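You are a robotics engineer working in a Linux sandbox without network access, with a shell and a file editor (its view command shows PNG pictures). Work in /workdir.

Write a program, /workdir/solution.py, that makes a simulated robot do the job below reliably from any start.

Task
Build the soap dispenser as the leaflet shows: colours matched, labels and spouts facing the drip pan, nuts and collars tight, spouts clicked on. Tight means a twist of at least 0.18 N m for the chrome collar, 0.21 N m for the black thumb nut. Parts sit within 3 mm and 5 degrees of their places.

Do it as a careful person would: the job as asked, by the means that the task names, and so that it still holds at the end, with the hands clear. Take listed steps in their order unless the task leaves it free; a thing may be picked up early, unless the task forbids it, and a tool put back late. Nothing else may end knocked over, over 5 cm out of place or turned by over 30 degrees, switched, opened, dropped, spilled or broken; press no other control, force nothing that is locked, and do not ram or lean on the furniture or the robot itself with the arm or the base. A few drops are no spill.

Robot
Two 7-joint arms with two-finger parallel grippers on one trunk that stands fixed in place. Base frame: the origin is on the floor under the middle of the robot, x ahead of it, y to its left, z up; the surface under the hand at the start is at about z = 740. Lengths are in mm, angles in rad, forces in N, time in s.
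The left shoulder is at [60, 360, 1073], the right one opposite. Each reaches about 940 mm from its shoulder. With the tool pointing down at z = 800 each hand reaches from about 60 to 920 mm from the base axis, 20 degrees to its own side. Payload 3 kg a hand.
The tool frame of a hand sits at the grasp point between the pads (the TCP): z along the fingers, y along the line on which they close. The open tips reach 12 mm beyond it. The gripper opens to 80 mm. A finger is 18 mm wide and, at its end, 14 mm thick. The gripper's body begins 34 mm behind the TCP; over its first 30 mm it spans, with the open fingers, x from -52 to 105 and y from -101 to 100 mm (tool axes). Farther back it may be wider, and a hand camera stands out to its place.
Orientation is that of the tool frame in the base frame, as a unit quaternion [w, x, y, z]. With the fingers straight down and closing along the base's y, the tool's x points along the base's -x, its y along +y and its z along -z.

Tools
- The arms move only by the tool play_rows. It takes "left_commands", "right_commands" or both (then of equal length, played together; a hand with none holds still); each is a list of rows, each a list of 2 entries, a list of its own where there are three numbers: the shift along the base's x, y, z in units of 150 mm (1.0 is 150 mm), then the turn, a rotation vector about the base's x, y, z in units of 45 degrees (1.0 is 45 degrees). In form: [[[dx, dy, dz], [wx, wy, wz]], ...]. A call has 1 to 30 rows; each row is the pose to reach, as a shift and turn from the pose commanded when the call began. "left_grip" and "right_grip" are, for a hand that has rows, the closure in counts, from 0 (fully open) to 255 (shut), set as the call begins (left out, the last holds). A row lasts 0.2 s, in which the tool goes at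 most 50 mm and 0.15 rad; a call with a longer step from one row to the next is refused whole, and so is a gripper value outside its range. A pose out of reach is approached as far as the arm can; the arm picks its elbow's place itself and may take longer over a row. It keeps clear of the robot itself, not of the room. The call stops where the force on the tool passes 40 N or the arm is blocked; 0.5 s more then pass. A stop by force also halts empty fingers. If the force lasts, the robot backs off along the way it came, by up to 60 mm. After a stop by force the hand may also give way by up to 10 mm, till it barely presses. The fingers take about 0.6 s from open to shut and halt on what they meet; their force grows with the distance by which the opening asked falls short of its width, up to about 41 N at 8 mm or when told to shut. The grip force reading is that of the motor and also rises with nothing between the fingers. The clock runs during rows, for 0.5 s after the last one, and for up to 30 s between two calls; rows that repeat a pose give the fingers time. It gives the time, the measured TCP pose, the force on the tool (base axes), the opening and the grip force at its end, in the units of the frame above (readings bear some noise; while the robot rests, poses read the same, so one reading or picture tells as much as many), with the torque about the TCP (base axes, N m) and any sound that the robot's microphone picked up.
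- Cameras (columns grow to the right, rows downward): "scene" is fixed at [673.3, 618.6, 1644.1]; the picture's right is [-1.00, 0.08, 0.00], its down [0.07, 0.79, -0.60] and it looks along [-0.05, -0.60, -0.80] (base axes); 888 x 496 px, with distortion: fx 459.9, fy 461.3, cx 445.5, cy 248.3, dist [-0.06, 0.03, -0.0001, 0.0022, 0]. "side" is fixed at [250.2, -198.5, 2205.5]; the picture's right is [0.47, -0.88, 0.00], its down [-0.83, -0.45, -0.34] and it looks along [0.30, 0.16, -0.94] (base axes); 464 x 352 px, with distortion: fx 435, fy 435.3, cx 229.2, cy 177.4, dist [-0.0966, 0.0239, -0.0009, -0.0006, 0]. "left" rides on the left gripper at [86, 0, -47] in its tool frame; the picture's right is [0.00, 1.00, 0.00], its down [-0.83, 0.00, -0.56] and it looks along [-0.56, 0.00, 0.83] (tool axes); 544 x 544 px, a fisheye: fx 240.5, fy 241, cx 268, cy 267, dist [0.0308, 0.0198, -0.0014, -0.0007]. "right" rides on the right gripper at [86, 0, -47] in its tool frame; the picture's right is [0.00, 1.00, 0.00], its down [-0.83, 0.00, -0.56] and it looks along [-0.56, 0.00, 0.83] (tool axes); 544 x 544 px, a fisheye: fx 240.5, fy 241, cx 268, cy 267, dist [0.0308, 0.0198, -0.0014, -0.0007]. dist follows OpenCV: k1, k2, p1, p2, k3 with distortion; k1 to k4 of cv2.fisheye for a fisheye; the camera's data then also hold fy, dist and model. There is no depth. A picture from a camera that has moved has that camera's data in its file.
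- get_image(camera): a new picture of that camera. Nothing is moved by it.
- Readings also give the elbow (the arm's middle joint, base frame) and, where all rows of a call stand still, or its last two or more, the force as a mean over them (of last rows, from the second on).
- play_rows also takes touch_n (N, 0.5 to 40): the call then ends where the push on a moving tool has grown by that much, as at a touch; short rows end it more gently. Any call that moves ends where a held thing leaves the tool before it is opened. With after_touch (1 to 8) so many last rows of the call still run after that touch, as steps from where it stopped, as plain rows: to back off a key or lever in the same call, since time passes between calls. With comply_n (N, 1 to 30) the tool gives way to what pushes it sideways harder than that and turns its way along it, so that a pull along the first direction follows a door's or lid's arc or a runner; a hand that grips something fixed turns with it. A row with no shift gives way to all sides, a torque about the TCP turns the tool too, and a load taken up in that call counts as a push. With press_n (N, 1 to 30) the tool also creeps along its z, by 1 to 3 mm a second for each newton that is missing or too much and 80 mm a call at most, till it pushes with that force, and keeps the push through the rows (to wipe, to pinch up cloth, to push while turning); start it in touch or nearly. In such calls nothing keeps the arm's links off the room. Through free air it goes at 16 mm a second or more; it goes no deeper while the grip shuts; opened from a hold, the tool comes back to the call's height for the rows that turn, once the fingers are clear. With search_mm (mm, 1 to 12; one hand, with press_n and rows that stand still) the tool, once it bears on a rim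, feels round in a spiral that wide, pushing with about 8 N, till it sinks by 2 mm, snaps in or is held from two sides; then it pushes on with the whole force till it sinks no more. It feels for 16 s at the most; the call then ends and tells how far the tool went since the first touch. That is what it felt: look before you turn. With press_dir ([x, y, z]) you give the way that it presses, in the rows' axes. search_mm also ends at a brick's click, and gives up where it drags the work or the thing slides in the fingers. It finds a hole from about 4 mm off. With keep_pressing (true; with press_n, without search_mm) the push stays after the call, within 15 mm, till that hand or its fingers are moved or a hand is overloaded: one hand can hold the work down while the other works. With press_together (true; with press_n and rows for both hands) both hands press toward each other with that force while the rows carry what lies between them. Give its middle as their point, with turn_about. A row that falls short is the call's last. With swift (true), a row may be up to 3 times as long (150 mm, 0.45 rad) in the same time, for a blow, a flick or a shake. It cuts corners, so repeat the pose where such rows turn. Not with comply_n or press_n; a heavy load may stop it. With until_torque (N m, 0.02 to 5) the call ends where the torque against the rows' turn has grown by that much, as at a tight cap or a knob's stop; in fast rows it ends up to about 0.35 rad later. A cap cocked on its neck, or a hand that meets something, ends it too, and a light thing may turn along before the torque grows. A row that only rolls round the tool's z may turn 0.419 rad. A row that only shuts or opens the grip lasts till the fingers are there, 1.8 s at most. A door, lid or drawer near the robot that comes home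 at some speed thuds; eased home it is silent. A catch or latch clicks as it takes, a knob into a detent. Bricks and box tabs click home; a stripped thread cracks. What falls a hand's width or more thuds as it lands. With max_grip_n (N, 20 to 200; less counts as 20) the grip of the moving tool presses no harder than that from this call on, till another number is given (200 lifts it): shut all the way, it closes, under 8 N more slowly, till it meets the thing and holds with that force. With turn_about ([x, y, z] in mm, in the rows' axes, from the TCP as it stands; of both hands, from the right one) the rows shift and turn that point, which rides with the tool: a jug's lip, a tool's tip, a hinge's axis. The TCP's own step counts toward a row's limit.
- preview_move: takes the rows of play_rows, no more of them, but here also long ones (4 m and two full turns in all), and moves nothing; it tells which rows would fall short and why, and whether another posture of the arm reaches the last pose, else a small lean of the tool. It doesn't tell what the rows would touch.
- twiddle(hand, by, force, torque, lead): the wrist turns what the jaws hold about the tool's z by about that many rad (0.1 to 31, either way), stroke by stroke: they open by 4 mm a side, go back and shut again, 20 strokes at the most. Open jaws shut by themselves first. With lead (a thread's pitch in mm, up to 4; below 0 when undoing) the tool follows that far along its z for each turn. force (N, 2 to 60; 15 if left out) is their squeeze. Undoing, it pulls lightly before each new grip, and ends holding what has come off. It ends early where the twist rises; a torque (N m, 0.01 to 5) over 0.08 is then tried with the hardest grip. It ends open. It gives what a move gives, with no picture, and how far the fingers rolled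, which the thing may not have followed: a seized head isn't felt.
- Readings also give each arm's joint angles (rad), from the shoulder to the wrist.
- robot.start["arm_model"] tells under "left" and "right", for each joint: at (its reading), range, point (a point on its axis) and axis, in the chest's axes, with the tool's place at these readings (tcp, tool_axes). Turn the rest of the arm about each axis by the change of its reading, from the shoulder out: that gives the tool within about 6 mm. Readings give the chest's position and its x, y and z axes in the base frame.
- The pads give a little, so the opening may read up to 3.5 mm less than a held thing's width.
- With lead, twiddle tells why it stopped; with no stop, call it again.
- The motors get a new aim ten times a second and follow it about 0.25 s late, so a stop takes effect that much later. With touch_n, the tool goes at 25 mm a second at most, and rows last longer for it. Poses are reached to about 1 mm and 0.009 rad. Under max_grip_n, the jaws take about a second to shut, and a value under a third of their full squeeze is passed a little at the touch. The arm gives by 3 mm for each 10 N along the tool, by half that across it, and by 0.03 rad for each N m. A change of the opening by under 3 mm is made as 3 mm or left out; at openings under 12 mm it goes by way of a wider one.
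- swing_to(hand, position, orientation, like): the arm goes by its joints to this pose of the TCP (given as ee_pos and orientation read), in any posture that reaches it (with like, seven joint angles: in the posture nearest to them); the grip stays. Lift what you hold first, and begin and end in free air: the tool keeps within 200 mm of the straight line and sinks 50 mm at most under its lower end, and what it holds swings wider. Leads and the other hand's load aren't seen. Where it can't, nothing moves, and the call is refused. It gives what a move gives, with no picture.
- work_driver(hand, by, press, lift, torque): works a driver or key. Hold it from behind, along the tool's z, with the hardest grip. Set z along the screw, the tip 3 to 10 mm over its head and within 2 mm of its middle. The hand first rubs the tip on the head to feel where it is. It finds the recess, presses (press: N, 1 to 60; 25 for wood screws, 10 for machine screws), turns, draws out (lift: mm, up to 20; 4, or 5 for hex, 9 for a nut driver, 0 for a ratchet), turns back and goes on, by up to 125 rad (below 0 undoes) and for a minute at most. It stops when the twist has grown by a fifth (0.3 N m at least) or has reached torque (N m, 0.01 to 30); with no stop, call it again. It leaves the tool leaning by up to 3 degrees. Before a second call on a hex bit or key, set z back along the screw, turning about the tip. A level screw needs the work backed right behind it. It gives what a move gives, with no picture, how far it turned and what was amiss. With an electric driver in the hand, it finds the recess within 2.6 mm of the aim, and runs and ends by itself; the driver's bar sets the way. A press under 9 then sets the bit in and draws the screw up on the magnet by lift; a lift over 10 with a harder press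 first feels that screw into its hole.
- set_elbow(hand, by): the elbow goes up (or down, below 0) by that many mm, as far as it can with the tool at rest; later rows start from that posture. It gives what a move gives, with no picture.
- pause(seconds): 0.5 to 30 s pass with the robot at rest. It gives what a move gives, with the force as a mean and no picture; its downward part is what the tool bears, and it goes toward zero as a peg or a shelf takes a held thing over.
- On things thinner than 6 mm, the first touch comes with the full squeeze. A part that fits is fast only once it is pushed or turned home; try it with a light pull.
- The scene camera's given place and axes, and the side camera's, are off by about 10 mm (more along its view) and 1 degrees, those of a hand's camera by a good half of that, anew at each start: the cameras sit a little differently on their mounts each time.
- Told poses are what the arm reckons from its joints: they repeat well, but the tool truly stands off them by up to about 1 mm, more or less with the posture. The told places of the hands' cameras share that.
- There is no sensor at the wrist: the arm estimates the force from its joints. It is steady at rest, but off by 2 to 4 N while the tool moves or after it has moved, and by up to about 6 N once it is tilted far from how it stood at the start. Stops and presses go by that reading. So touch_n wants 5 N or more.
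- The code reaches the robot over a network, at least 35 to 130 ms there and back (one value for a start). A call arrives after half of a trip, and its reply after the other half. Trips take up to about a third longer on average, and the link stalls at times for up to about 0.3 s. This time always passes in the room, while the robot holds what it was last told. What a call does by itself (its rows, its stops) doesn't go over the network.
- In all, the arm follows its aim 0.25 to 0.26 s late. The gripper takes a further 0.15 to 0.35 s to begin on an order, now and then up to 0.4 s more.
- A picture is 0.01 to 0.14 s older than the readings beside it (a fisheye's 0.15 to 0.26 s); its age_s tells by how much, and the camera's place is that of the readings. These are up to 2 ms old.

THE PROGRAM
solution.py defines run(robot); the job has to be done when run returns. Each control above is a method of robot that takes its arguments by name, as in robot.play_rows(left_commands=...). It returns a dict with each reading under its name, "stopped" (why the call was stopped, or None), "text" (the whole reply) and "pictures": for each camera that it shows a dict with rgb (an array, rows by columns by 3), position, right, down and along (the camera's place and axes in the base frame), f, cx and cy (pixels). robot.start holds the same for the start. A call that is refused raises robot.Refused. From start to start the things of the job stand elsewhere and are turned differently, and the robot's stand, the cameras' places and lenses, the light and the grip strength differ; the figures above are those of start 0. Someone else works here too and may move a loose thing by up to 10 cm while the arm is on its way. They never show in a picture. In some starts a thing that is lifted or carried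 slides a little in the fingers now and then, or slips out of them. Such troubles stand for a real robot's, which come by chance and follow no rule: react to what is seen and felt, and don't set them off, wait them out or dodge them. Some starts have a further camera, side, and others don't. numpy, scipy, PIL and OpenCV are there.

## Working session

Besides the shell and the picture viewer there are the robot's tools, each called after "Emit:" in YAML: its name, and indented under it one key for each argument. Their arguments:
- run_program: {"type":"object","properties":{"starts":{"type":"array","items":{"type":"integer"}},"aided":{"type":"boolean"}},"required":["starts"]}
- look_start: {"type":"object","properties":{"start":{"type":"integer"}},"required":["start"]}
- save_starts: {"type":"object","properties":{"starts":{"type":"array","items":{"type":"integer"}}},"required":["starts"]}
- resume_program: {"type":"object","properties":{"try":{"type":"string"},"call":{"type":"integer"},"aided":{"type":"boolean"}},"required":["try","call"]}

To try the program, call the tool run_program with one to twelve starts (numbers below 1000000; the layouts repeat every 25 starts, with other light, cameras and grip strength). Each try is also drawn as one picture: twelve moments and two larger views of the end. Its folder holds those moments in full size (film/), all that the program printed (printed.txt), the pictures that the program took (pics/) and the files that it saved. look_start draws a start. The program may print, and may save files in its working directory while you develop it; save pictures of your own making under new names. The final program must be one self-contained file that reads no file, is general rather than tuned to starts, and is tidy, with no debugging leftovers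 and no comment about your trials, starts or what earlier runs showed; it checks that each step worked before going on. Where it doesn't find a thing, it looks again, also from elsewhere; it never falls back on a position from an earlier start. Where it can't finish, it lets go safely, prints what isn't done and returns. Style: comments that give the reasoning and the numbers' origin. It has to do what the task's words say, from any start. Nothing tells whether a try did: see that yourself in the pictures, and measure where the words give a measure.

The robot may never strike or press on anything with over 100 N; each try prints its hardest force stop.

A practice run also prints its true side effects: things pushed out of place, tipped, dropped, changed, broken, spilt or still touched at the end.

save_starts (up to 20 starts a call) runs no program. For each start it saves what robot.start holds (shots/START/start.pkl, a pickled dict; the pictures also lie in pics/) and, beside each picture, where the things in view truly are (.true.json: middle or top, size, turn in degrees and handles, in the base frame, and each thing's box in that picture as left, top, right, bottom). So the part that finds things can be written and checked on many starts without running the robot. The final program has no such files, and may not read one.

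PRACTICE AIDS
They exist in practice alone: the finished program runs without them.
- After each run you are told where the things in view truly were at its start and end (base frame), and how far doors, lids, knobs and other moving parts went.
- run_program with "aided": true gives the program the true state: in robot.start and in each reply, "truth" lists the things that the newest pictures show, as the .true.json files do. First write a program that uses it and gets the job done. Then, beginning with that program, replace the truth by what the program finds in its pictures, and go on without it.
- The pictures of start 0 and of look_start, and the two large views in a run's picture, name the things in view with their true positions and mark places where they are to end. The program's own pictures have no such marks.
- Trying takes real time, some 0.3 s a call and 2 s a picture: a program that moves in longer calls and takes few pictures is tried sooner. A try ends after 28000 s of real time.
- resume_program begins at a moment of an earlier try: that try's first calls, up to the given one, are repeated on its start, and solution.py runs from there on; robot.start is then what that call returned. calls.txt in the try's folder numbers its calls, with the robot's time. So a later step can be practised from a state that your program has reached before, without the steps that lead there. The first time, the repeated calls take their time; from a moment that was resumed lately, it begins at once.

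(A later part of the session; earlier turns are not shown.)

```bash
cd /workdir && cat src/34_world.py
```

```text
# --------------------------------------------------------------------------------------------
# The robot's picture of the bench: which part is where.
# --------------------------------------------------------------------------------------------

# Doubts for fit(), in mm and degrees along and about x, y and z.
FLAT = (6, 6, 0.1, 0.05, 0.05, 8)          # it lies flat and may only have slid
FREE = (6, 6, 4, 6, 6, 8)
SNUG = (1.2, 1.2, 0.3, 0.3, 0.3, 1.5)      # it sits in its place, which leaves it a little play
CLOSE_UP = (9, 7, 5, 4, 3, 2, 1.5)         # reaches for fit(), in pixels, when the camera is near


class Part:
    def __init__(self, kind, colour=None, y=0.0):
        self.kind, self.shape, self.y = KINDS[kind], KINDS[kind].shape, y
        self.tone = colour or self.kind.tone
        self.name = f"{colour} {kind}" if colour else kind
        self.T = None                      # its pose; None while that isn't known
        self.last = None                   # where it was last known to be
        self.host = self.on_host = None    # the part that it goes on, and its place in that one's frame
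        self.fitted = False                # whether the hand felt it go into its place
        self.felt = False                  # whether it had to feel round for that, which drags the base along
        self.placed = self.tight = False   # whether it was seen there, and is screwed or clicked fast
        self.thread = THREADS[kind].sink if kind in THREADS else 0.0
        self.turned = 0.0                  # how far it has been screwed on
        self.leeway = 3.0                  # of the 5 degrees that the task allows; the rest is for the eye's error
        self.retried = False               # whether its place has been measured anew
        self.misses = []                   # tool poses with which something went wrong
        self.ghosts = []                   # places where the fingers did not find it
        self.lose()

    def lose(self):
        self.last, self.T, self.placed = self.last if self.T is None else self.T, None, False
        self.views = []                    # the pictures that its pose is from
        self.inspected = False             # whether those were taken from close by, from several sides
        # Until its label is found: for each place where that may be, what was seen there.
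        self.faces = None if self.kind.label is None else np.zeros((4, 2))

    def find(self, T, views):
        """Of the poses with the same outline, the one is taken that is turned least from the last."""
        self.T, self.views = min(T @ self.kind.likes, key=lambda like: 0 if self.last is None else apart(like, self.last)[1]), views

    def off(self, T):
        """By how much a pose differs from the part's own, where that is most."""
        return np.linalg.norm(place(T, self.kind.skin) - place(self.T, self.kind.skin), axis=1).max()

    @property
    def done(self):
        return self.placed and (self.tight and abs(self.yaw) < self.leeway if self.kind.name == "spout" else self.tight or not self.thread)

    @property
    def yaw(self):
        """How far it is turned from its place."""
        return wrap(self.kind.fold * heading((inverse(self.seat) @ self.T)[:3, 0])) / max(self.kind.fold, 1)

    @property
    def seat(self):
        """Its place; until it is tight, on top of its thread."""
        host = self.host.T if self.host.placed else self.host.seat
        if self.host.kind.name == "flask":                       # it may stand a little askew in its pocket
            host = pose(host[:3, 3], self.host.seat[:3, :3])
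        return host @ self.on_host @ shift(0, 0, 0 if self.tight else self.thread)

    @property
    def sits(self):
        """Whether it is in its place as nearly as pictures tell; a thread may still be undone."""
        x, y, z = place(inverse(self.seat), self.T[:3, 3])
        return self.upright and np.hypot(x, y) < 2.5 and -2.5 - self.thread * (not self.tight) < z < 2.5 and abs(self.yaw) < 4 and self.faces is None

    @property
    def upright(self):
        return self.T[2, 2] > np.cos(np.radians(4))

    @property
    def middle(self):
        return place(self.T, self.kind.middle)

    @property
    def solids(self):
        return self.shape.solids.at(self.T)


class World:
    def __init__(self):
        self.mat = types.SimpleNamespace(shape=mat_shape(), T=None)
        self.bench = bench_shape().solids
        self.leaflet, self.base, self.pan, self.grid, self.bar = map(Part, ("leaflet", "base", "pan", "grid", "bar"))
        self.tiles, self.flasks, self.spouts = ([Part(kind, colour, y) for colour, y in POCKETS.items()]
                                                for kind in ("tile", "flask", "spout"))
        self.pumps, self.collars = ([Part(kind) for _ in POCKETS] for kind in ("pump", "collar"))
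        self.nuts = [Part("nut"), Part("nut")]
        # In the order in which they are looked for: what is easy to tell comes first.
        self.parts = [self.base, self.bar, self.leaflet, *self.tiles, *self.pumps, *self.flasks, self.pan,
                      self.grid, *self.spouts, *self.nuts, *self.collars]
        self.reliefs = {}

    def known(self, *without):
        return [part for part in self.parts if part.T is not None and part not in without]

    def solids(self, *without):
        return sum((part.solids for part in self.known(*without)), self.bench.at(self.mat.T))

    @contextlib.contextmanager
    def supposing(self, poses):
        """For a while, take parts to be at other poses, or (None) not to be there at all."""
        before = {part: part.T for part in poses}
        for part in poses:
            part.T = poses[part]
        yield
        for part in poses:
            part.T = before[part]

    def loose(self, *without):
        return [part for part in self.known(self.leaflet, *without) if not part.placed]

    def holders(self, part):
        """The part's poses in the free holders for its kind."""
        poses = [self.mat.T @ shift(at) for at in HOLDERS.get(part.kind.name, ())]
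        return [T for T in poses if all(np.linalg.norm(other.middle - place(T, part.kind.middle)) > 25 for other in self.known(part))]

    def locked(self, part):
        """Whether a part is held fast by a thread or a click, its own or that of a part over it."""
        over = {"flask": self.nuts, "bar": self.nuts, "pump": [collar for collar in self.collars if collar.host is part.host]}
        return any(other.tight for other in over.get(part.kind.name, [part]))

    def relief(self, *without):
        """The relief of all that is known; that of the bench and the last one made are kept."""
        key = b"".join(part.T.tobytes() for part in self.known(*without))
        if self.reliefs.get("key") != key:
            if self.reliefs.get("mat") is not self.mat.T:
                self.reliefs.update(mat=self.mat.T, bench=Relief(self.bench.at(self.mat.T)).z)
            loose = sum((part.solids for part in self.known(*without)), Solids())
            self.reliefs.update(key=key, all=Relief(loose, self.reliefs["bench"]))
        return self.reliefs["all"]

    def ground(self, *without):
        """The height on which a thing may rest at given points: the relief without its slits and thin walls."""
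        level = cv2.morphologyEx(self.relief(*without).z, cv2.MORPH_CLOSE, np.ones((9, 9)))
        level = cv2.morphologyEx(level, cv2.MORPH_OPEN, np.ones((11, 11)))
        return Relief(Solids(), np.maximum(level, TABLE)).at

    def best_views(self, part, T, views, count=6):
        """The views that show a part at this pose largest."""
        others, points = self.solids(part), place(T, part.shape.edges[::len(part.shape.edges) // 12 + 1, :3])
        worth = [(view.sees(points) & ~others.hide(points, view.eye, -1)).mean()
                 / np.linalg.norm(points.mean(0) - view.eye) ** 2 for view in views]
        return [views[k] for k in np.argsort(worth)[::-1][:count] if worth[k] > 0.1 * max(worth)]

    def witness(self, part, T, views):
        """From 0 for no sign of a part at this pose to 1 for every edge in its place; and how much
        of its edges is in view, in points as seen from 200 mm."""
        others = self.solids(part)
        agreement, weight = np.sum([(0, 0)] + [view.evidence(part.shape, T, others, part.tone) for view in views], axis=0)
        return agreement / (weight + 3), weight

    def evidence(self, part, T, views):
        return self.witness(part, T, views)[0]

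    def refine(self, part, T, views, doubt, reaches=(5, 4, 3, 2, 1.5), frame=None):
        """Fit a part from a guess some mm off. The doubts are about its middle, or in the given
        frame. Gives (evidence, pose)."""
        others = self.solids(part)
        if part.tone in HUES and doubt[0] > 3:                   # the edge of a colour is found from farther off
            T = fit(part.shape, T, views, others, doubt, shift(place(T, part.kind.middle)), (14, 10, 7), part.tone)
        T = fit(part.shape, T, views, others, doubt, shift(place(T, part.kind.middle)) if frame is None else frame, reaches)
        return self.evidence(part, T, views), T

    def refine_swivelled(self, part, T, most, *arguments):
        """The same for a part that may have swivelled by up to so much, more than one fit can follow.
        A flask's outline tells its turn only faintly, so for it a swivel has to fit clearly better."""
        fits = {degrees: self.refine(part, T @ turn(Z, degrees), *arguments) for degrees in range(-most, most + 1, 3)}
        return fits[max(fits, key=lambda degrees: fits[degrees][0] - 0.08 * (degrees != 0 and part in self.flasks))]

    def refine_perched(self, part, views):
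        """The pose of the pan or the grid if it is caught on the rim round its place, else None.
        It has then slid towards one end, which is some 5 mm up, and its middle is half of that."""
        guesses = [np.eye(4)] + [shift(0, end * y, 2.3) @ turn(X, end * 1.4) for end in (1, -1) for y in range(0, 19, 3)]
        evidence, T = max((self.refine(part, part.seat @ guess, views, FREE) for guess in guesses), key=lambda result: result[0])
        up = place(T, part.kind.middle)[2] - place(part.seat, part.kind.middle)[2]
        return T if evidence > 0.8 * part.kind.seen and up > 1.4 else None

    def move(self, part, T):
        """Note that a part has moved, with all that sits on it."""
        for other in self.known():
            if other.placed and other.host is part:
                self.move(other, T @ inverse(part.T) @ other.T)
        part.T = T

    def refine_base(self, views):
        """Fit the base together with all that sits on it, which hides much of it. Gives (evidence, pose)."""
        whole, placed = Shape(), [part for part in self.known() if part.placed]
        for part in placed:
            whole.join(part.shape, inverse(self.base.T) @ part.T)
        others = self.solids(*placed)
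        T = fit(whole, self.base.T, views, others, FLAT, reaches=CLOSE_UP)
        agreement, weight = np.sum([view.evidence(whole, T, others) for view in views], axis=0)
        return agreement / (weight + 3), T

    def label_shares(self, part, views):
        """For each place where a part's label may be: how much of it was seen bare, and at all."""
        shares, others = np.zeros((4, 2)), self.solids(part)
        for (k, face), view in itertools.product(enumerate(part.T @ part.kind.likes), views):
            points = place(face, part.kind.label)
            sight = view.eye - points.mean((0, 1))
            square_on, uv, points = -face[:3, 0] @ unit(sight), view.project(points), points.reshape(-1, 3)
            weight = (view.sees(points) & ~others.hide(points, view.eye, 3)) * square_on * 200 ** 2 / (sight @ sight)
            if part.kind.name == "flask" and square_on > 0.25:
                shares[k] += np.mean(weight * sample(view.tones[part.tone], uv).ravel() / 255), weight.mean()
            elif square_on > 0.3 and weight.min() > 0.9:         # only close-ups show a tile's letters
                # White letters make the colour's paleness go up and down along the row: by 0.045 or
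                # more, against 0.02 on a bare face.
                rgb = sample(view.image, uv).mean(0)
                paleness = rgb.min(1) / (rgb.max(1) + 1)
                rough = np.std(paleness - ndimage.gaussian_filter1d(paleness, 3))
                shares[k] += weight.mean() * np.array([np.exp(-(rough / 0.027) ** 2), 1])
        return shares

    def find_label(self, part, views):
        """Turn a part's pose to put the label where it is likeliest. That is sure once the label is
        seen, or three of its four places are seen bare."""
        likes = part.kind.likes
        bare, weight = (faces := part.faces + self.label_shares(part, views)).T
        # A label shows under a sixth of the flask's colour; a bare face, even with glare, over a quarter.
        share = np.where(weight > 0.08, bare / (weight + 1e-9), 0.23)
        turned = np.array([apart(part.T @ like, part.T if part.last is None else part.last)[1] for like in likes])
        best = likes[np.argmin(share + 1e-5 * turned)]
        part.T, part.faces = part.T @ best, faces[[np.abs(likes - best @ like).sum((1, 2)).argmin() for like in likes]]
        if share.min() < 0.2 or (share > 0.26).sum() == 3:
            part.faces = None

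    def examine(self, part, T, views, ground):
        """Fit a part as lying flat and, on uneven ground, also as leaning. Gives (evidence, pose)."""
        skin, middle = place(T, part.kind.skin), place(T, part.kind.middle)
        heights = ground(middle + (skin - middle) * 1.2)
        heights = heights[heights < skin[:, 2].min() + 25]
        if not len(heights):
            return 0.0, T
        results = [self.refine_resting(part, shift(0, 0, z - skin[:, 2].min()) @ T, views, ground, FLAT)
                   for z in {np.percentile(heights, share, method="nearest") for share in (30, 70)}]
        if np.ptp(heights) > 3:
            results.append(self.refine_resting(part, settle(part.kind, T, ground), views, ground))
        if part.last is not None and (self.relief(part).at(skin) - ground(skin)).max() > 3:      # it fell on thin walls
            results.append(self.refine_resting(part, settle(part.kind, T, self.relief(part).at), views, ground))
        return max(results, key=lambda result: result[0])

    def refine_resting(self, part, T, views, ground, doubt=FREE):
        """Fit a part that has to end on the ground, neither over nor in it, and leaning by under 50
        degrees. A fit that is free in all six ways has to do a little better than a flat one."""
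        evidence, T = self.refine(part, T, views, doubt)
        skin, rest = place(T, part.kind.skin), part.kind.nearest_rest(T)
        under, lean = self.relief(part).at(skin, 1), angle_between(rest[2, :3], T[2, :3])
        if doubt is FREE and lean < 12 and np.ptp(under) < 1:    # there is nothing for it to lean on
            T = part.kind.levelled(T)
            return self.refine_resting(part, raised(T, under[0] - place(T, part.kind.skin)[:, 2].min()), views, ground, FLAT)
        floating, sunk = np.percentile(skin[:, 2] - under, 1), np.percentile(ground(skin, -3) - skin[:, 2], 98)
        return evidence - 0.02 * (doubt is FREE) - 0.03 * max(floating - 2, 0) - 0.08 * max(sunk - 2, 0) - (lean > 50), T

    def polish(self, part, evidence, T, views, ground):
        """A fit can catch on the wrong edges: try again from around it while that helps."""
        for _ in range(3):
            rest = part.kind.nearest_rest(T)
            R, middle = T @ inverse(rest), place(T, part.kind.middle)
            along, across = np.ptp(place(rest, part.kind.skin), axis=0)[:2] / 12 + 4
            hops = [shift(k * along, 0, 0) for k in (1, -1)] + [shift(0, k * across, 0) for k in (1, -1)]
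            if part.kind.looks or rest[2, 2] < 0.9:
                hops += [turn(Z, k * min(25, 800 / part.kind.radius)) for k in (1, -1)]
            if abs(rest[2, 2]) < 0.5:      # from above, the two ends of what lies look much alike
                hops.append(turn(Z, 180))
            level = shift(middle) @ swing(R[:3, 2], Z) @ pose(axes=R[:3, :3])
            results = [self.examine(part, level @ hop @ pose(axes=rest[:3, :3]) @ shift(-part.kind.middle), views, ground)
                       for hop in hops]
            if R[2, 2] < 0.99:
                results += [self.refine_resting(part, about(middle, turn(axis, k)) @ T, views, ground)
                            for axis in (X, Y) for k in (0, 10, -10)]
            results += [self.refine_resting(part, T @ repeat, views, ground) for repeat in part.kind.repeats]
            best = max(results, key=lambda result: result[0])
            if best[0] < evidence + 0.015:
                break
            evidence, T = best
        return evidence, T

    def caught(self, part, views):
        """Fits for a part in a holder or, if it was last near there, in its own place; or caught on top of these."""
        entry, dropped = part.kind.entry, part.last is not None
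        for T in self.holders(part) + ([part.seat] if dropped and part.host and part.host.placed else []):
            if (not dropped or np.linalg.norm((T - part.last)[:2, 3]) < 100) and (near := self.best_views(part, T, views)):
                for height, doubt in ((0, FLAT), (0, FREE), (entry / 2, FREE), (entry, FREE)):
                    evidence, fitted = self.refine(part, raised(T, height), near, doubt)
                    # An empty place has some edges like the part's own, so it takes more to count.
                    yield evidence - 0.05 - 0.03 * (doubt is FREE), fitted, near

    def search(self, parts, views, low, high, strict=1.0):
        """Look for lost parts between two corners (x, y); those that are found get their pose."""
        ground = self.ground()
        flat = Layers(views, low, high, ground)
        # A part that leans on a step has its foot on the lower ground beside it.
        lowest = lambda cells: ndimage.minimum_filter(ground(cells), 29)
        stepped = Layers(views, low, high, lowest)
        aloft = Layers(views, low, high, lambda cells: TABLE + MAT + 12)
        by_a_step = np.ptp([f(flat.cells[..., 2], 15) for f in (ndimage.minimum_filter, ndimage.maximum_filter)], axis=0) > 3
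        for part in parts:
            kind, results = part.kind, []

            def merit(result):
                evidence, T, _ = result
                return evidence - 0.06 * sum(np.linalg.norm(place(T, kind.middle) - ghost) < 8 for ghost in part.ghosts)

            def consider(layers, rest, count, fitter, allowed=True):
                span = 360 if rest[2, 2] ** 2 < 0.99 else 360 / kind.looks if kind.looks else 1
                # The turn between two tries moves the part's end by under two cells.
                yaws = np.arange(0, span, min(200 / kind.radius, 12))
                seeds = [seed for seed in layers.find(part.shape, rest, yaws, part.tone, 14, allowed)
                         if not self.collides(part, seed[1], 0.12)]
                for score, T in seeds[:count]:
                    near = self.best_views(part, T, views)
                    if near and score > 0.4 * seeds[0][0]:
                        evidence, T = fitter(part, T, near, ground)
                        if not self.collides(part, T):
                            # It is likeliest upright, and not on top of something else.
                            perched = place(T, kind.skin)[:, 2].min() > TABLE + MAT + 3
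                            results.append((evidence - 0.03 * (1 - T[2, 2]) - 0.12 * perched * (part.last is None), T, near))
                results.sort(key=merit, reverse=True)

            if part.last is not None and (near := self.best_views(part, part.last, views)):
                evidence, T = self.refine_resting(part, part.last, near, ground)
                results += [] if self.collides(part, T) else [(evidence, T, near)]
            for rest in kind.unheld:
                consider(flat, rest, 4 if rest[2, 2] > 0.9 else 2, self.examine)
            if not results or merit(results[0]) < kind.seen + 0.15:
                if kind.radius < 45:
                    for degrees, axis in itertools.product((22, 44, 66), (X, -X, Y, -Y) if kind.looks else (X,)):
                        consider(stepped, kind.resting(turn(axis, degrees)), 2, self.refine_resting, by_a_step)
                else:                      # a long part may bridge two things as high as the base, or lean on one
                    rest = kind.unheld[-1]
                    for degrees in (0, -12, 12):
                        consider(aloft, about(place(rest, kind.middle), turn(X, degrees)) @ rest, 2, self.refine_resting)
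                    consider(aloft, rest, 2, self.examine)
            if results and results[0][0] > 0.5 * kind.seen:
                results[0] = *self.polish(part, *results[0], ground), results[0][2]
            results += self.caught(part, views)
            if results and merit(best := max(results, key=merit)) > strict * kind.seen:
                part.find(*best[1:])

    def collides(self, part, T, share=0.04):
        """Whether more than a share of a part at this pose would be inside others, or it is off the table."""
        bench = self.bench.at(self.mat.T)
        others = sum((other.solids for other in self.known(part)), bench.only(slice(2, None)))
        skin = place(T, part.kind.skin[::len(part.kind.skin) // 150 + 1])
        on_table = bench.only([0]).distance(np.r_[skin.mean(0)[:2], TABLE - 1][None])[0] < 0
        distance = others.distance(skin)
        middles = np.reshape([other.middle for other in self.known(part)], (-1, 3))
        swallows = (part.shape.solids.at(T).distance(middles) < -4).any()
        return not on_table or swallows or (distance < -1).mean() > share or (distance < 1).mean() > 0.4 + share

    def find_mat(self, views):
        """Roughly, as the place where a teal rectangle of its size fits best. Gives how well, up to 1."""
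        cells = np.stack(np.meshgrid(np.arange(350, 1250, 5.0), np.arange(-950, 950, 5.0), [TABLE + MAT], indexing="ij"), -1)[:, :, 0]
        teal, total = np.zeros((2, *cells.shape[:2]), np.float32)
        for view in views:
            weight = view.sees(cells.reshape(-1, 3), 4).reshape(total.shape) * (400 / np.linalg.norm(cells - view.eye, axis=-1)) ** 4
            teal, total = teal + weight * sample(view.tones["teal"], view.project(cells)) / 255, total + weight
        teal, best = (teal / (total + 0.003)).astype(np.float32), 0
        patch = np.stack(np.meshgrid(*[np.arange(-460, 461, 5.0)] * 2, [-1], indexing="ij"), -1).reshape(-1, 3)
        for yaw in range(-15, 16, 3):
            distance = self.mat.shape.solids.at(turn(Z, yaw)).distance(patch).reshape(185, 185)
            # Teal counts most just inside the rim, and against it just outside.
            pattern = np.where(distance < 0, 1 + 2 * (distance > -25), -3 * (distance < 25))
            score = cv2.filter2D(teal, -1, (pattern / pattern[distance < 0].sum()).astype(np.float32), borderType=cv2.BORDER_CONSTANT)
            if score.max() > best:
                best, self.mat.T = score.max(), shift(cells.reshape(-1, 3)[score.argmax()]) @ turn(Z, yaw)
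        return best

    def find_leaflet(self, views):
        """Its print, slid down the slope to the table, falls on the line of its foot."""
        behind = place(self.mat.T, (260, 0, 80))
        views = [view for view in views if np.linalg.norm(view.project(behind) - view.centre) < 190]
        x, y, z = place(inverse(self.mat.T), triangulate(views)).T
        foot = x - (z + MAT) / np.tan(np.radians(60))
        keep = (foot > 150) & (foot < 300) & (z > 10) & (np.abs(y) < 400)
        if keep.sum() > 20:
            slope, at_middle = siegelslopes(foot[keep], y[keep])
            middle = np.percentile(y[keep & (np.abs(foot - slope * y - at_middle) < 4)], [1, 99]).mean()
            self.leaflet.T = self.mat.T @ shift(at_middle + slope * middle, middle, -MAT) @ turn(Z, -np.degrees(np.arctan(slope)))


def settle(kind, T, ground):
    """Let a part down onto uneven ground: tip it, with its top kept in place, while its middle sinks."""
    skin = kind.skin[::len(kind.skin) // 400 + 1]
    top = place(T, kind.middle)
    top[2] = place(T, skin)[:, 2].max()
    for limit in (0.15, 0.15, 0.08, 0.03):
        points = place(T, skin)
        arm, room = points - points.mean(0), points[:, 2] - ground(points)
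        keep = room > -12                  # what is higher than that stands beside it, not under it
        if not keep.any():
            break
        sink, *tip = linprog([1, 0, 0], -np.c_[room * 0 + 1, arm[:, 1], -arm[:, 0]][keep], room[keep],
                             bounds=[(None, None), (-limit, limit), (-limit, limit)]).x
        T = about(np.r_[top[:2], points[:, 2].mean()] if limit < 0.1 else top, screw(np.r_[0, 0, 0, tip, 0])) @ T
        T = shift(0, 0, points[:, 2].mean() + sink - place(T, skin)[:, 2].mean()) @ T
    return T
```

```bash
cd /workdir && cat src/40_arm.py
```

```text
# --------------------------------------------------------------------------------------------
# The arms.
# --------------------------------------------------------------------------------------------

DOWN = turn(Y, 180)          # fingers straight down, the camera on the robot's side
ROW_MM, ROW_DEG, ROWS = 48.0, 8.3, 30      # a little under play_rows' 50 mm and 0.15 rad


def tool_at(position, yaw=0.0, pointing=-Z):
    """A tool pose: turned by yaw about the vertical, then leaned to point the given way."""
    return shift(position) @ swing(-Z, pointing) @ turn(Z, yaw) @ DOWN


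def leaning(degrees, towards):
    """The direction that leans from straight down by so much, towards the given heading."""
    a, b = np.radians([degrees, towards])
    return np.array([np.sin(a) * np.cos(b), np.sin(a) * np.sin(b), -np.cos(a)])


def between(A, B, step=ROW_MM, angle=ROW_DEG):
    """Poses on the straight way from A (left out) to B."""
    distance, degrees = apart(A, B)
    n = max(1, int(np.ceil(max(distance / step, degrees / angle))))
    way = np.r_[B[:3, 3] - A[:3, 3], rotation_vector(B @ inverse(A))]
    return [about(A[:3, 3], screw(way * k / n)) @ A for k in range(1, n + 1)]


class Arm:
    """One arm: what it can reach, and its moves. All arms share the latest readings."""

    # From arm_model: shoulder to elbow and elbow to wrist, the wrist's offset from the tool's
    # axis, how far behind the TCP that is, and the forearm's slant against its own joint axis.
    UPPER, FORE, OFFSET, BEHIND, SLANT = 326.6, 392.8, 88.0, 207.0, 12.1

    def __init__(self, robot, readings, name, model):
        self.robot, self.readings, self.name = robot, readings, name
        self.side = 1 if name == "left" else -1
        self.shoulder = np.add(readings["chest position"], model["point"][1])
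        self.last_joint = np.array(model["range"][6])
        self.camera = Camera()
        self.view = None                   # its camera's latest picture
        self.part = self.hold = None       # what it holds, and that part's pose in the tool's frame
        self.width = 0.0                   # of that part, between the pads
        self.heard = ""                    # the sounds that came with its moves

    def read(self, key):
        return self.readings[f"{self.name}_{key}"]

    @property
    def told(self):
        w, *v = self.read("orientation")
        return pose(self.read("ee_pos"), Rotation.from_quat([*v, w]).as_matrix())

    @property
    def pose(self):
        return self.camera.drift @ self.told

    @property
    def gap(self):
        return self.read("finger_gap")

    @property
    def holding(self):
        """The opening may read 3.5 mm under a held thing's width; empty jaws shut to 0."""
        return max(self.width - 4.5, 0.8) < self.gap < self.width + 2.5 and self.read("finger_force") > 8

    @property
    def clicked(self):
        """Whether a part was heard to click on, and not to come off again."""
        return self.heard.rfind("snap") > self.heard.rfind("pop")

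    def twist(self, T):
        """The tool's yaw against the arm's own plane, which the last joint has to make up."""
        x, z = T[..., :3, 0], T[..., :3, 2]
        level = x - (x[..., 2:] / (z[..., 2:] - 1.000001)) * (z - Z)
        out = T[..., :3, 3] - self.BEHIND * z - self.shoulder
        degrees = np.degrees(np.arctan2(-level[..., 1], -level[..., 0]) - np.arctan2(out[..., 1], out[..., 0]))
        middle = self.side * np.degrees(self.last_joint.mean())
        return middle + wrap(degrees - middle)

    def posture(self, T):
        """For tool poses: mm of reach to spare, degrees to spare at the wrist, the wrist's place."""
        z = T[..., :3, 2]
        out = T[..., :3, 3] - self.BEHIND * z - self.shoulder
        across = out - z * (out * z).sum(-1, keepdims=True)
        wrist = out - self.OFFSET * unit(across)
        span = np.linalg.norm(wrist, axis=-1)
        spare = self.UPPER + self.FORE - span
        cosine = (span ** 2 + self.FORE ** 2 - self.UPPER ** 2) / (2 * span * self.FORE)
        forearm = np.degrees(np.arcsin(wrist[..., 2] / span) - np.arccos(np.clip(cosine, -1, 1))) - self.SLANT
        pitch = np.degrees(np.arctan2(z[..., 2], (z * unit(out * [1, 1, 0])).sum(-1)))
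        pitch = np.where(pitch > 0, pitch - 360, pitch)
        lean = np.degrees(np.arccos(np.clip(-z[..., 2], -1, 1)))
        # A lean is partly made by the forearm's roll, which uses up some of the last joint's range.
        half = np.degrees(np.ptp(self.last_joint)) / 2
        roll = half - np.abs(self.twist(T) - self.side * np.degrees(self.last_joint.mean())) - 0.3 * lean
        # The sixth joint lets the tool point up to 33 degrees beyond the forearm.
        return spare, np.minimum(roll, 33 - (pitch - forearm)), wrist + self.shoulder

    def reaches(self, T, spare=2.5):
        """Within 15 degrees of a joint's end the arm starts to give up position for turn."""
        length, degrees, _ = self.posture(T)
        return (length >= spare) & (degrees >= 15)

    def drawn_in(self, T, spare=2.5):
        """The pose, moved towards the shoulder as far as it takes to bring it within reach."""
        for _ in range(3):
            T = shift(unit((self.shoulder - T[:3, 3]) * [1, 1, 0]) * max(spare - self.posture(T)[0], 0)) @ T
        return T

    def sweep(self, A, B, lane=np.inf):
        """Poses from A (left out) to B through free air: the long way round where the wrist needs
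        it, and drawn in towards the shoulder where the straight way is out of reach. Between its
        ends, the way keeps to the robot's side of the lane (an x)."""
        twists, length = (self.twist(A), self.twist(B)), np.linalg.norm(B[:3, 3] - A[:3, 3])
        n = max(1, length / ROW_MM, abs(twists[1] - twists[0]) / 20, angle_between(A[:3, 2], B[:3, 2]) / 10)
        share = np.linspace(0, 1, 4 * int(np.ceil(n)) + 1)
        wanted = min(12, self.posture(A)[0], self.posture(B)[0])
        fine = [A]
        for s in share[1:-1]:
            point = A[:3, 3] * (1 - s) + B[:3, 3] * s
            # It bends into the lane by a radius of 60 mm or more, which the rows cut by 5 mm at most.
            point[0] -= max(point[0] - lane, 0) * np.prod(1 - np.exp(-length / 25 * np.array([s, 1 - s])))
            T = tool_at(point, 0, A[:3, 2] * (1 - s) + B[:3, 2] * s)
            fine.append(self.drawn_in(T @ turn(Z, self.twist(T) - twists[0] * (1 - s) - twists[1] * s), wanted))
        return self.pace(fine + [B])

    @staticmethod
    def pace(fine):
        """Rows as long as are allowed, evenly along a finely given way."""
        steps = [apart(A, B) for A, B in zip(fine, fine[1:])]
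        time = np.cumsum([0] + [max(d / ROW_MM, a / ROW_DEG, 1e-9) for d, a in steps])
        rows = []
        for t in np.linspace(0, time[-1], int(np.ceil(time[-1])) + 1)[1:]:
            k = min(np.searchsorted(time, t), len(time) - 1)
            A, B = fine[k - 1], fine[k]
            way = np.r_[B[:3, 3] - A[:3, 3], rotation_vector(B @ inverse(A))]
            rows.append(about(A[:3, 3], screw(way * (t - time[k - 1]) / (time[k] - time[k - 1]))) @ A)
        return rows

    def play(self, poses, gap=None, **options):
        """Go through the poses. Returns why the arm stopped, or None. The rows are reckoned from the
        measured pose, which takes out what the arm fell short by; under load its aim stays ahead.
        No pose is asked for that is out of reach: it could pull the elbow through straight."""
        origin, poses = self.pose, [self.drawn_in(T, 0.5) for T in poses]
        for first in range(0, len(poses), ROWS):
            batch = poses[first:first + ROWS]
            rows = [[((T[:3, 3] - origin[:3, 3]) / 150).tolist(),
                     (rotation_vector(T @ inverse(origin)) / (np.pi / 4)).tolist()] for T in batch]
            if gap is not None:
                options[self.name + "_grip"] = int(round(255 * (1 - gap / 80)))
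            reply = self.robot.play_rows(**{self.name + "_commands": rows}, **options)
            self.readings.update(reply)
            self.heard += reply.get("heard") or ""
            if reply["stopped"]:
                return reply["stopped"]
            origin = batch[-1]
        return None

    def line(self, T, step=ROW_MM, rest=0, **options):
        return self.play(between(self.pose, T, step) + [T] * rest, **options)

    def roll(self, degrees, step, pitch, **options):
        """Turn clockwise about the vertical, sinking with a thread. No error in the pose is taken
        out: against a part that is held, that would drag the base along."""
        start, angles = self.pose, np.linspace(0, degrees, int(np.ceil(abs(degrees) / step)) + 1)[1:]
        return self.play([shift(0, 0, -pitch * a / 360) @ about(start[:3, 3], turn(Z, -a)) @ start for a in angles], **options)

    def grip(self, gap, **options):
        """A jolt as a finger touches something can stop the call, and the fingers with it: they are then sent on."""
        if self.play([self.pose], gap=gap, **options):
            self.play([self.pose], gap=gap, **options)

    def feel(self):
        """Press down and feel round in a spiral. Returns whether what is held sank into its place."""
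        return "sank" in (self.play([self.pose] * 3, press_n=8, search_mm=3, press_dir=[0, 0, -1]) or "")

    @property
    def skew(self):
        """How far the upper arm is rolled (rad). posture() takes the elbow to be straight up, at 0."""
        return abs(self.read("joint angles")[2])

    def raise_elbow(self):
        """The arm's own choice lets the elbow wander off in the course of many moves, and the
        forearm could then lean on the wall. This brings it most of the way up, the tool at rest."""
        with contextlib.suppress(self.robot.Refused):
            self.readings.update(self.robot.set_elbow(hand=self.name, by=300))

    def straighten(self):
        """Take the posture with the elbow straight up. The tool strays meanwhile, so this needs free air."""
        pose = dict(position=self.read("ee_pos"), orientation=self.read("orientation"))
        self.readings.update(self.robot.swing_to(hand=self.name, like=[-0.6, 0.1, 0, 2.1, 0, 1, -0.6], **pose))
```

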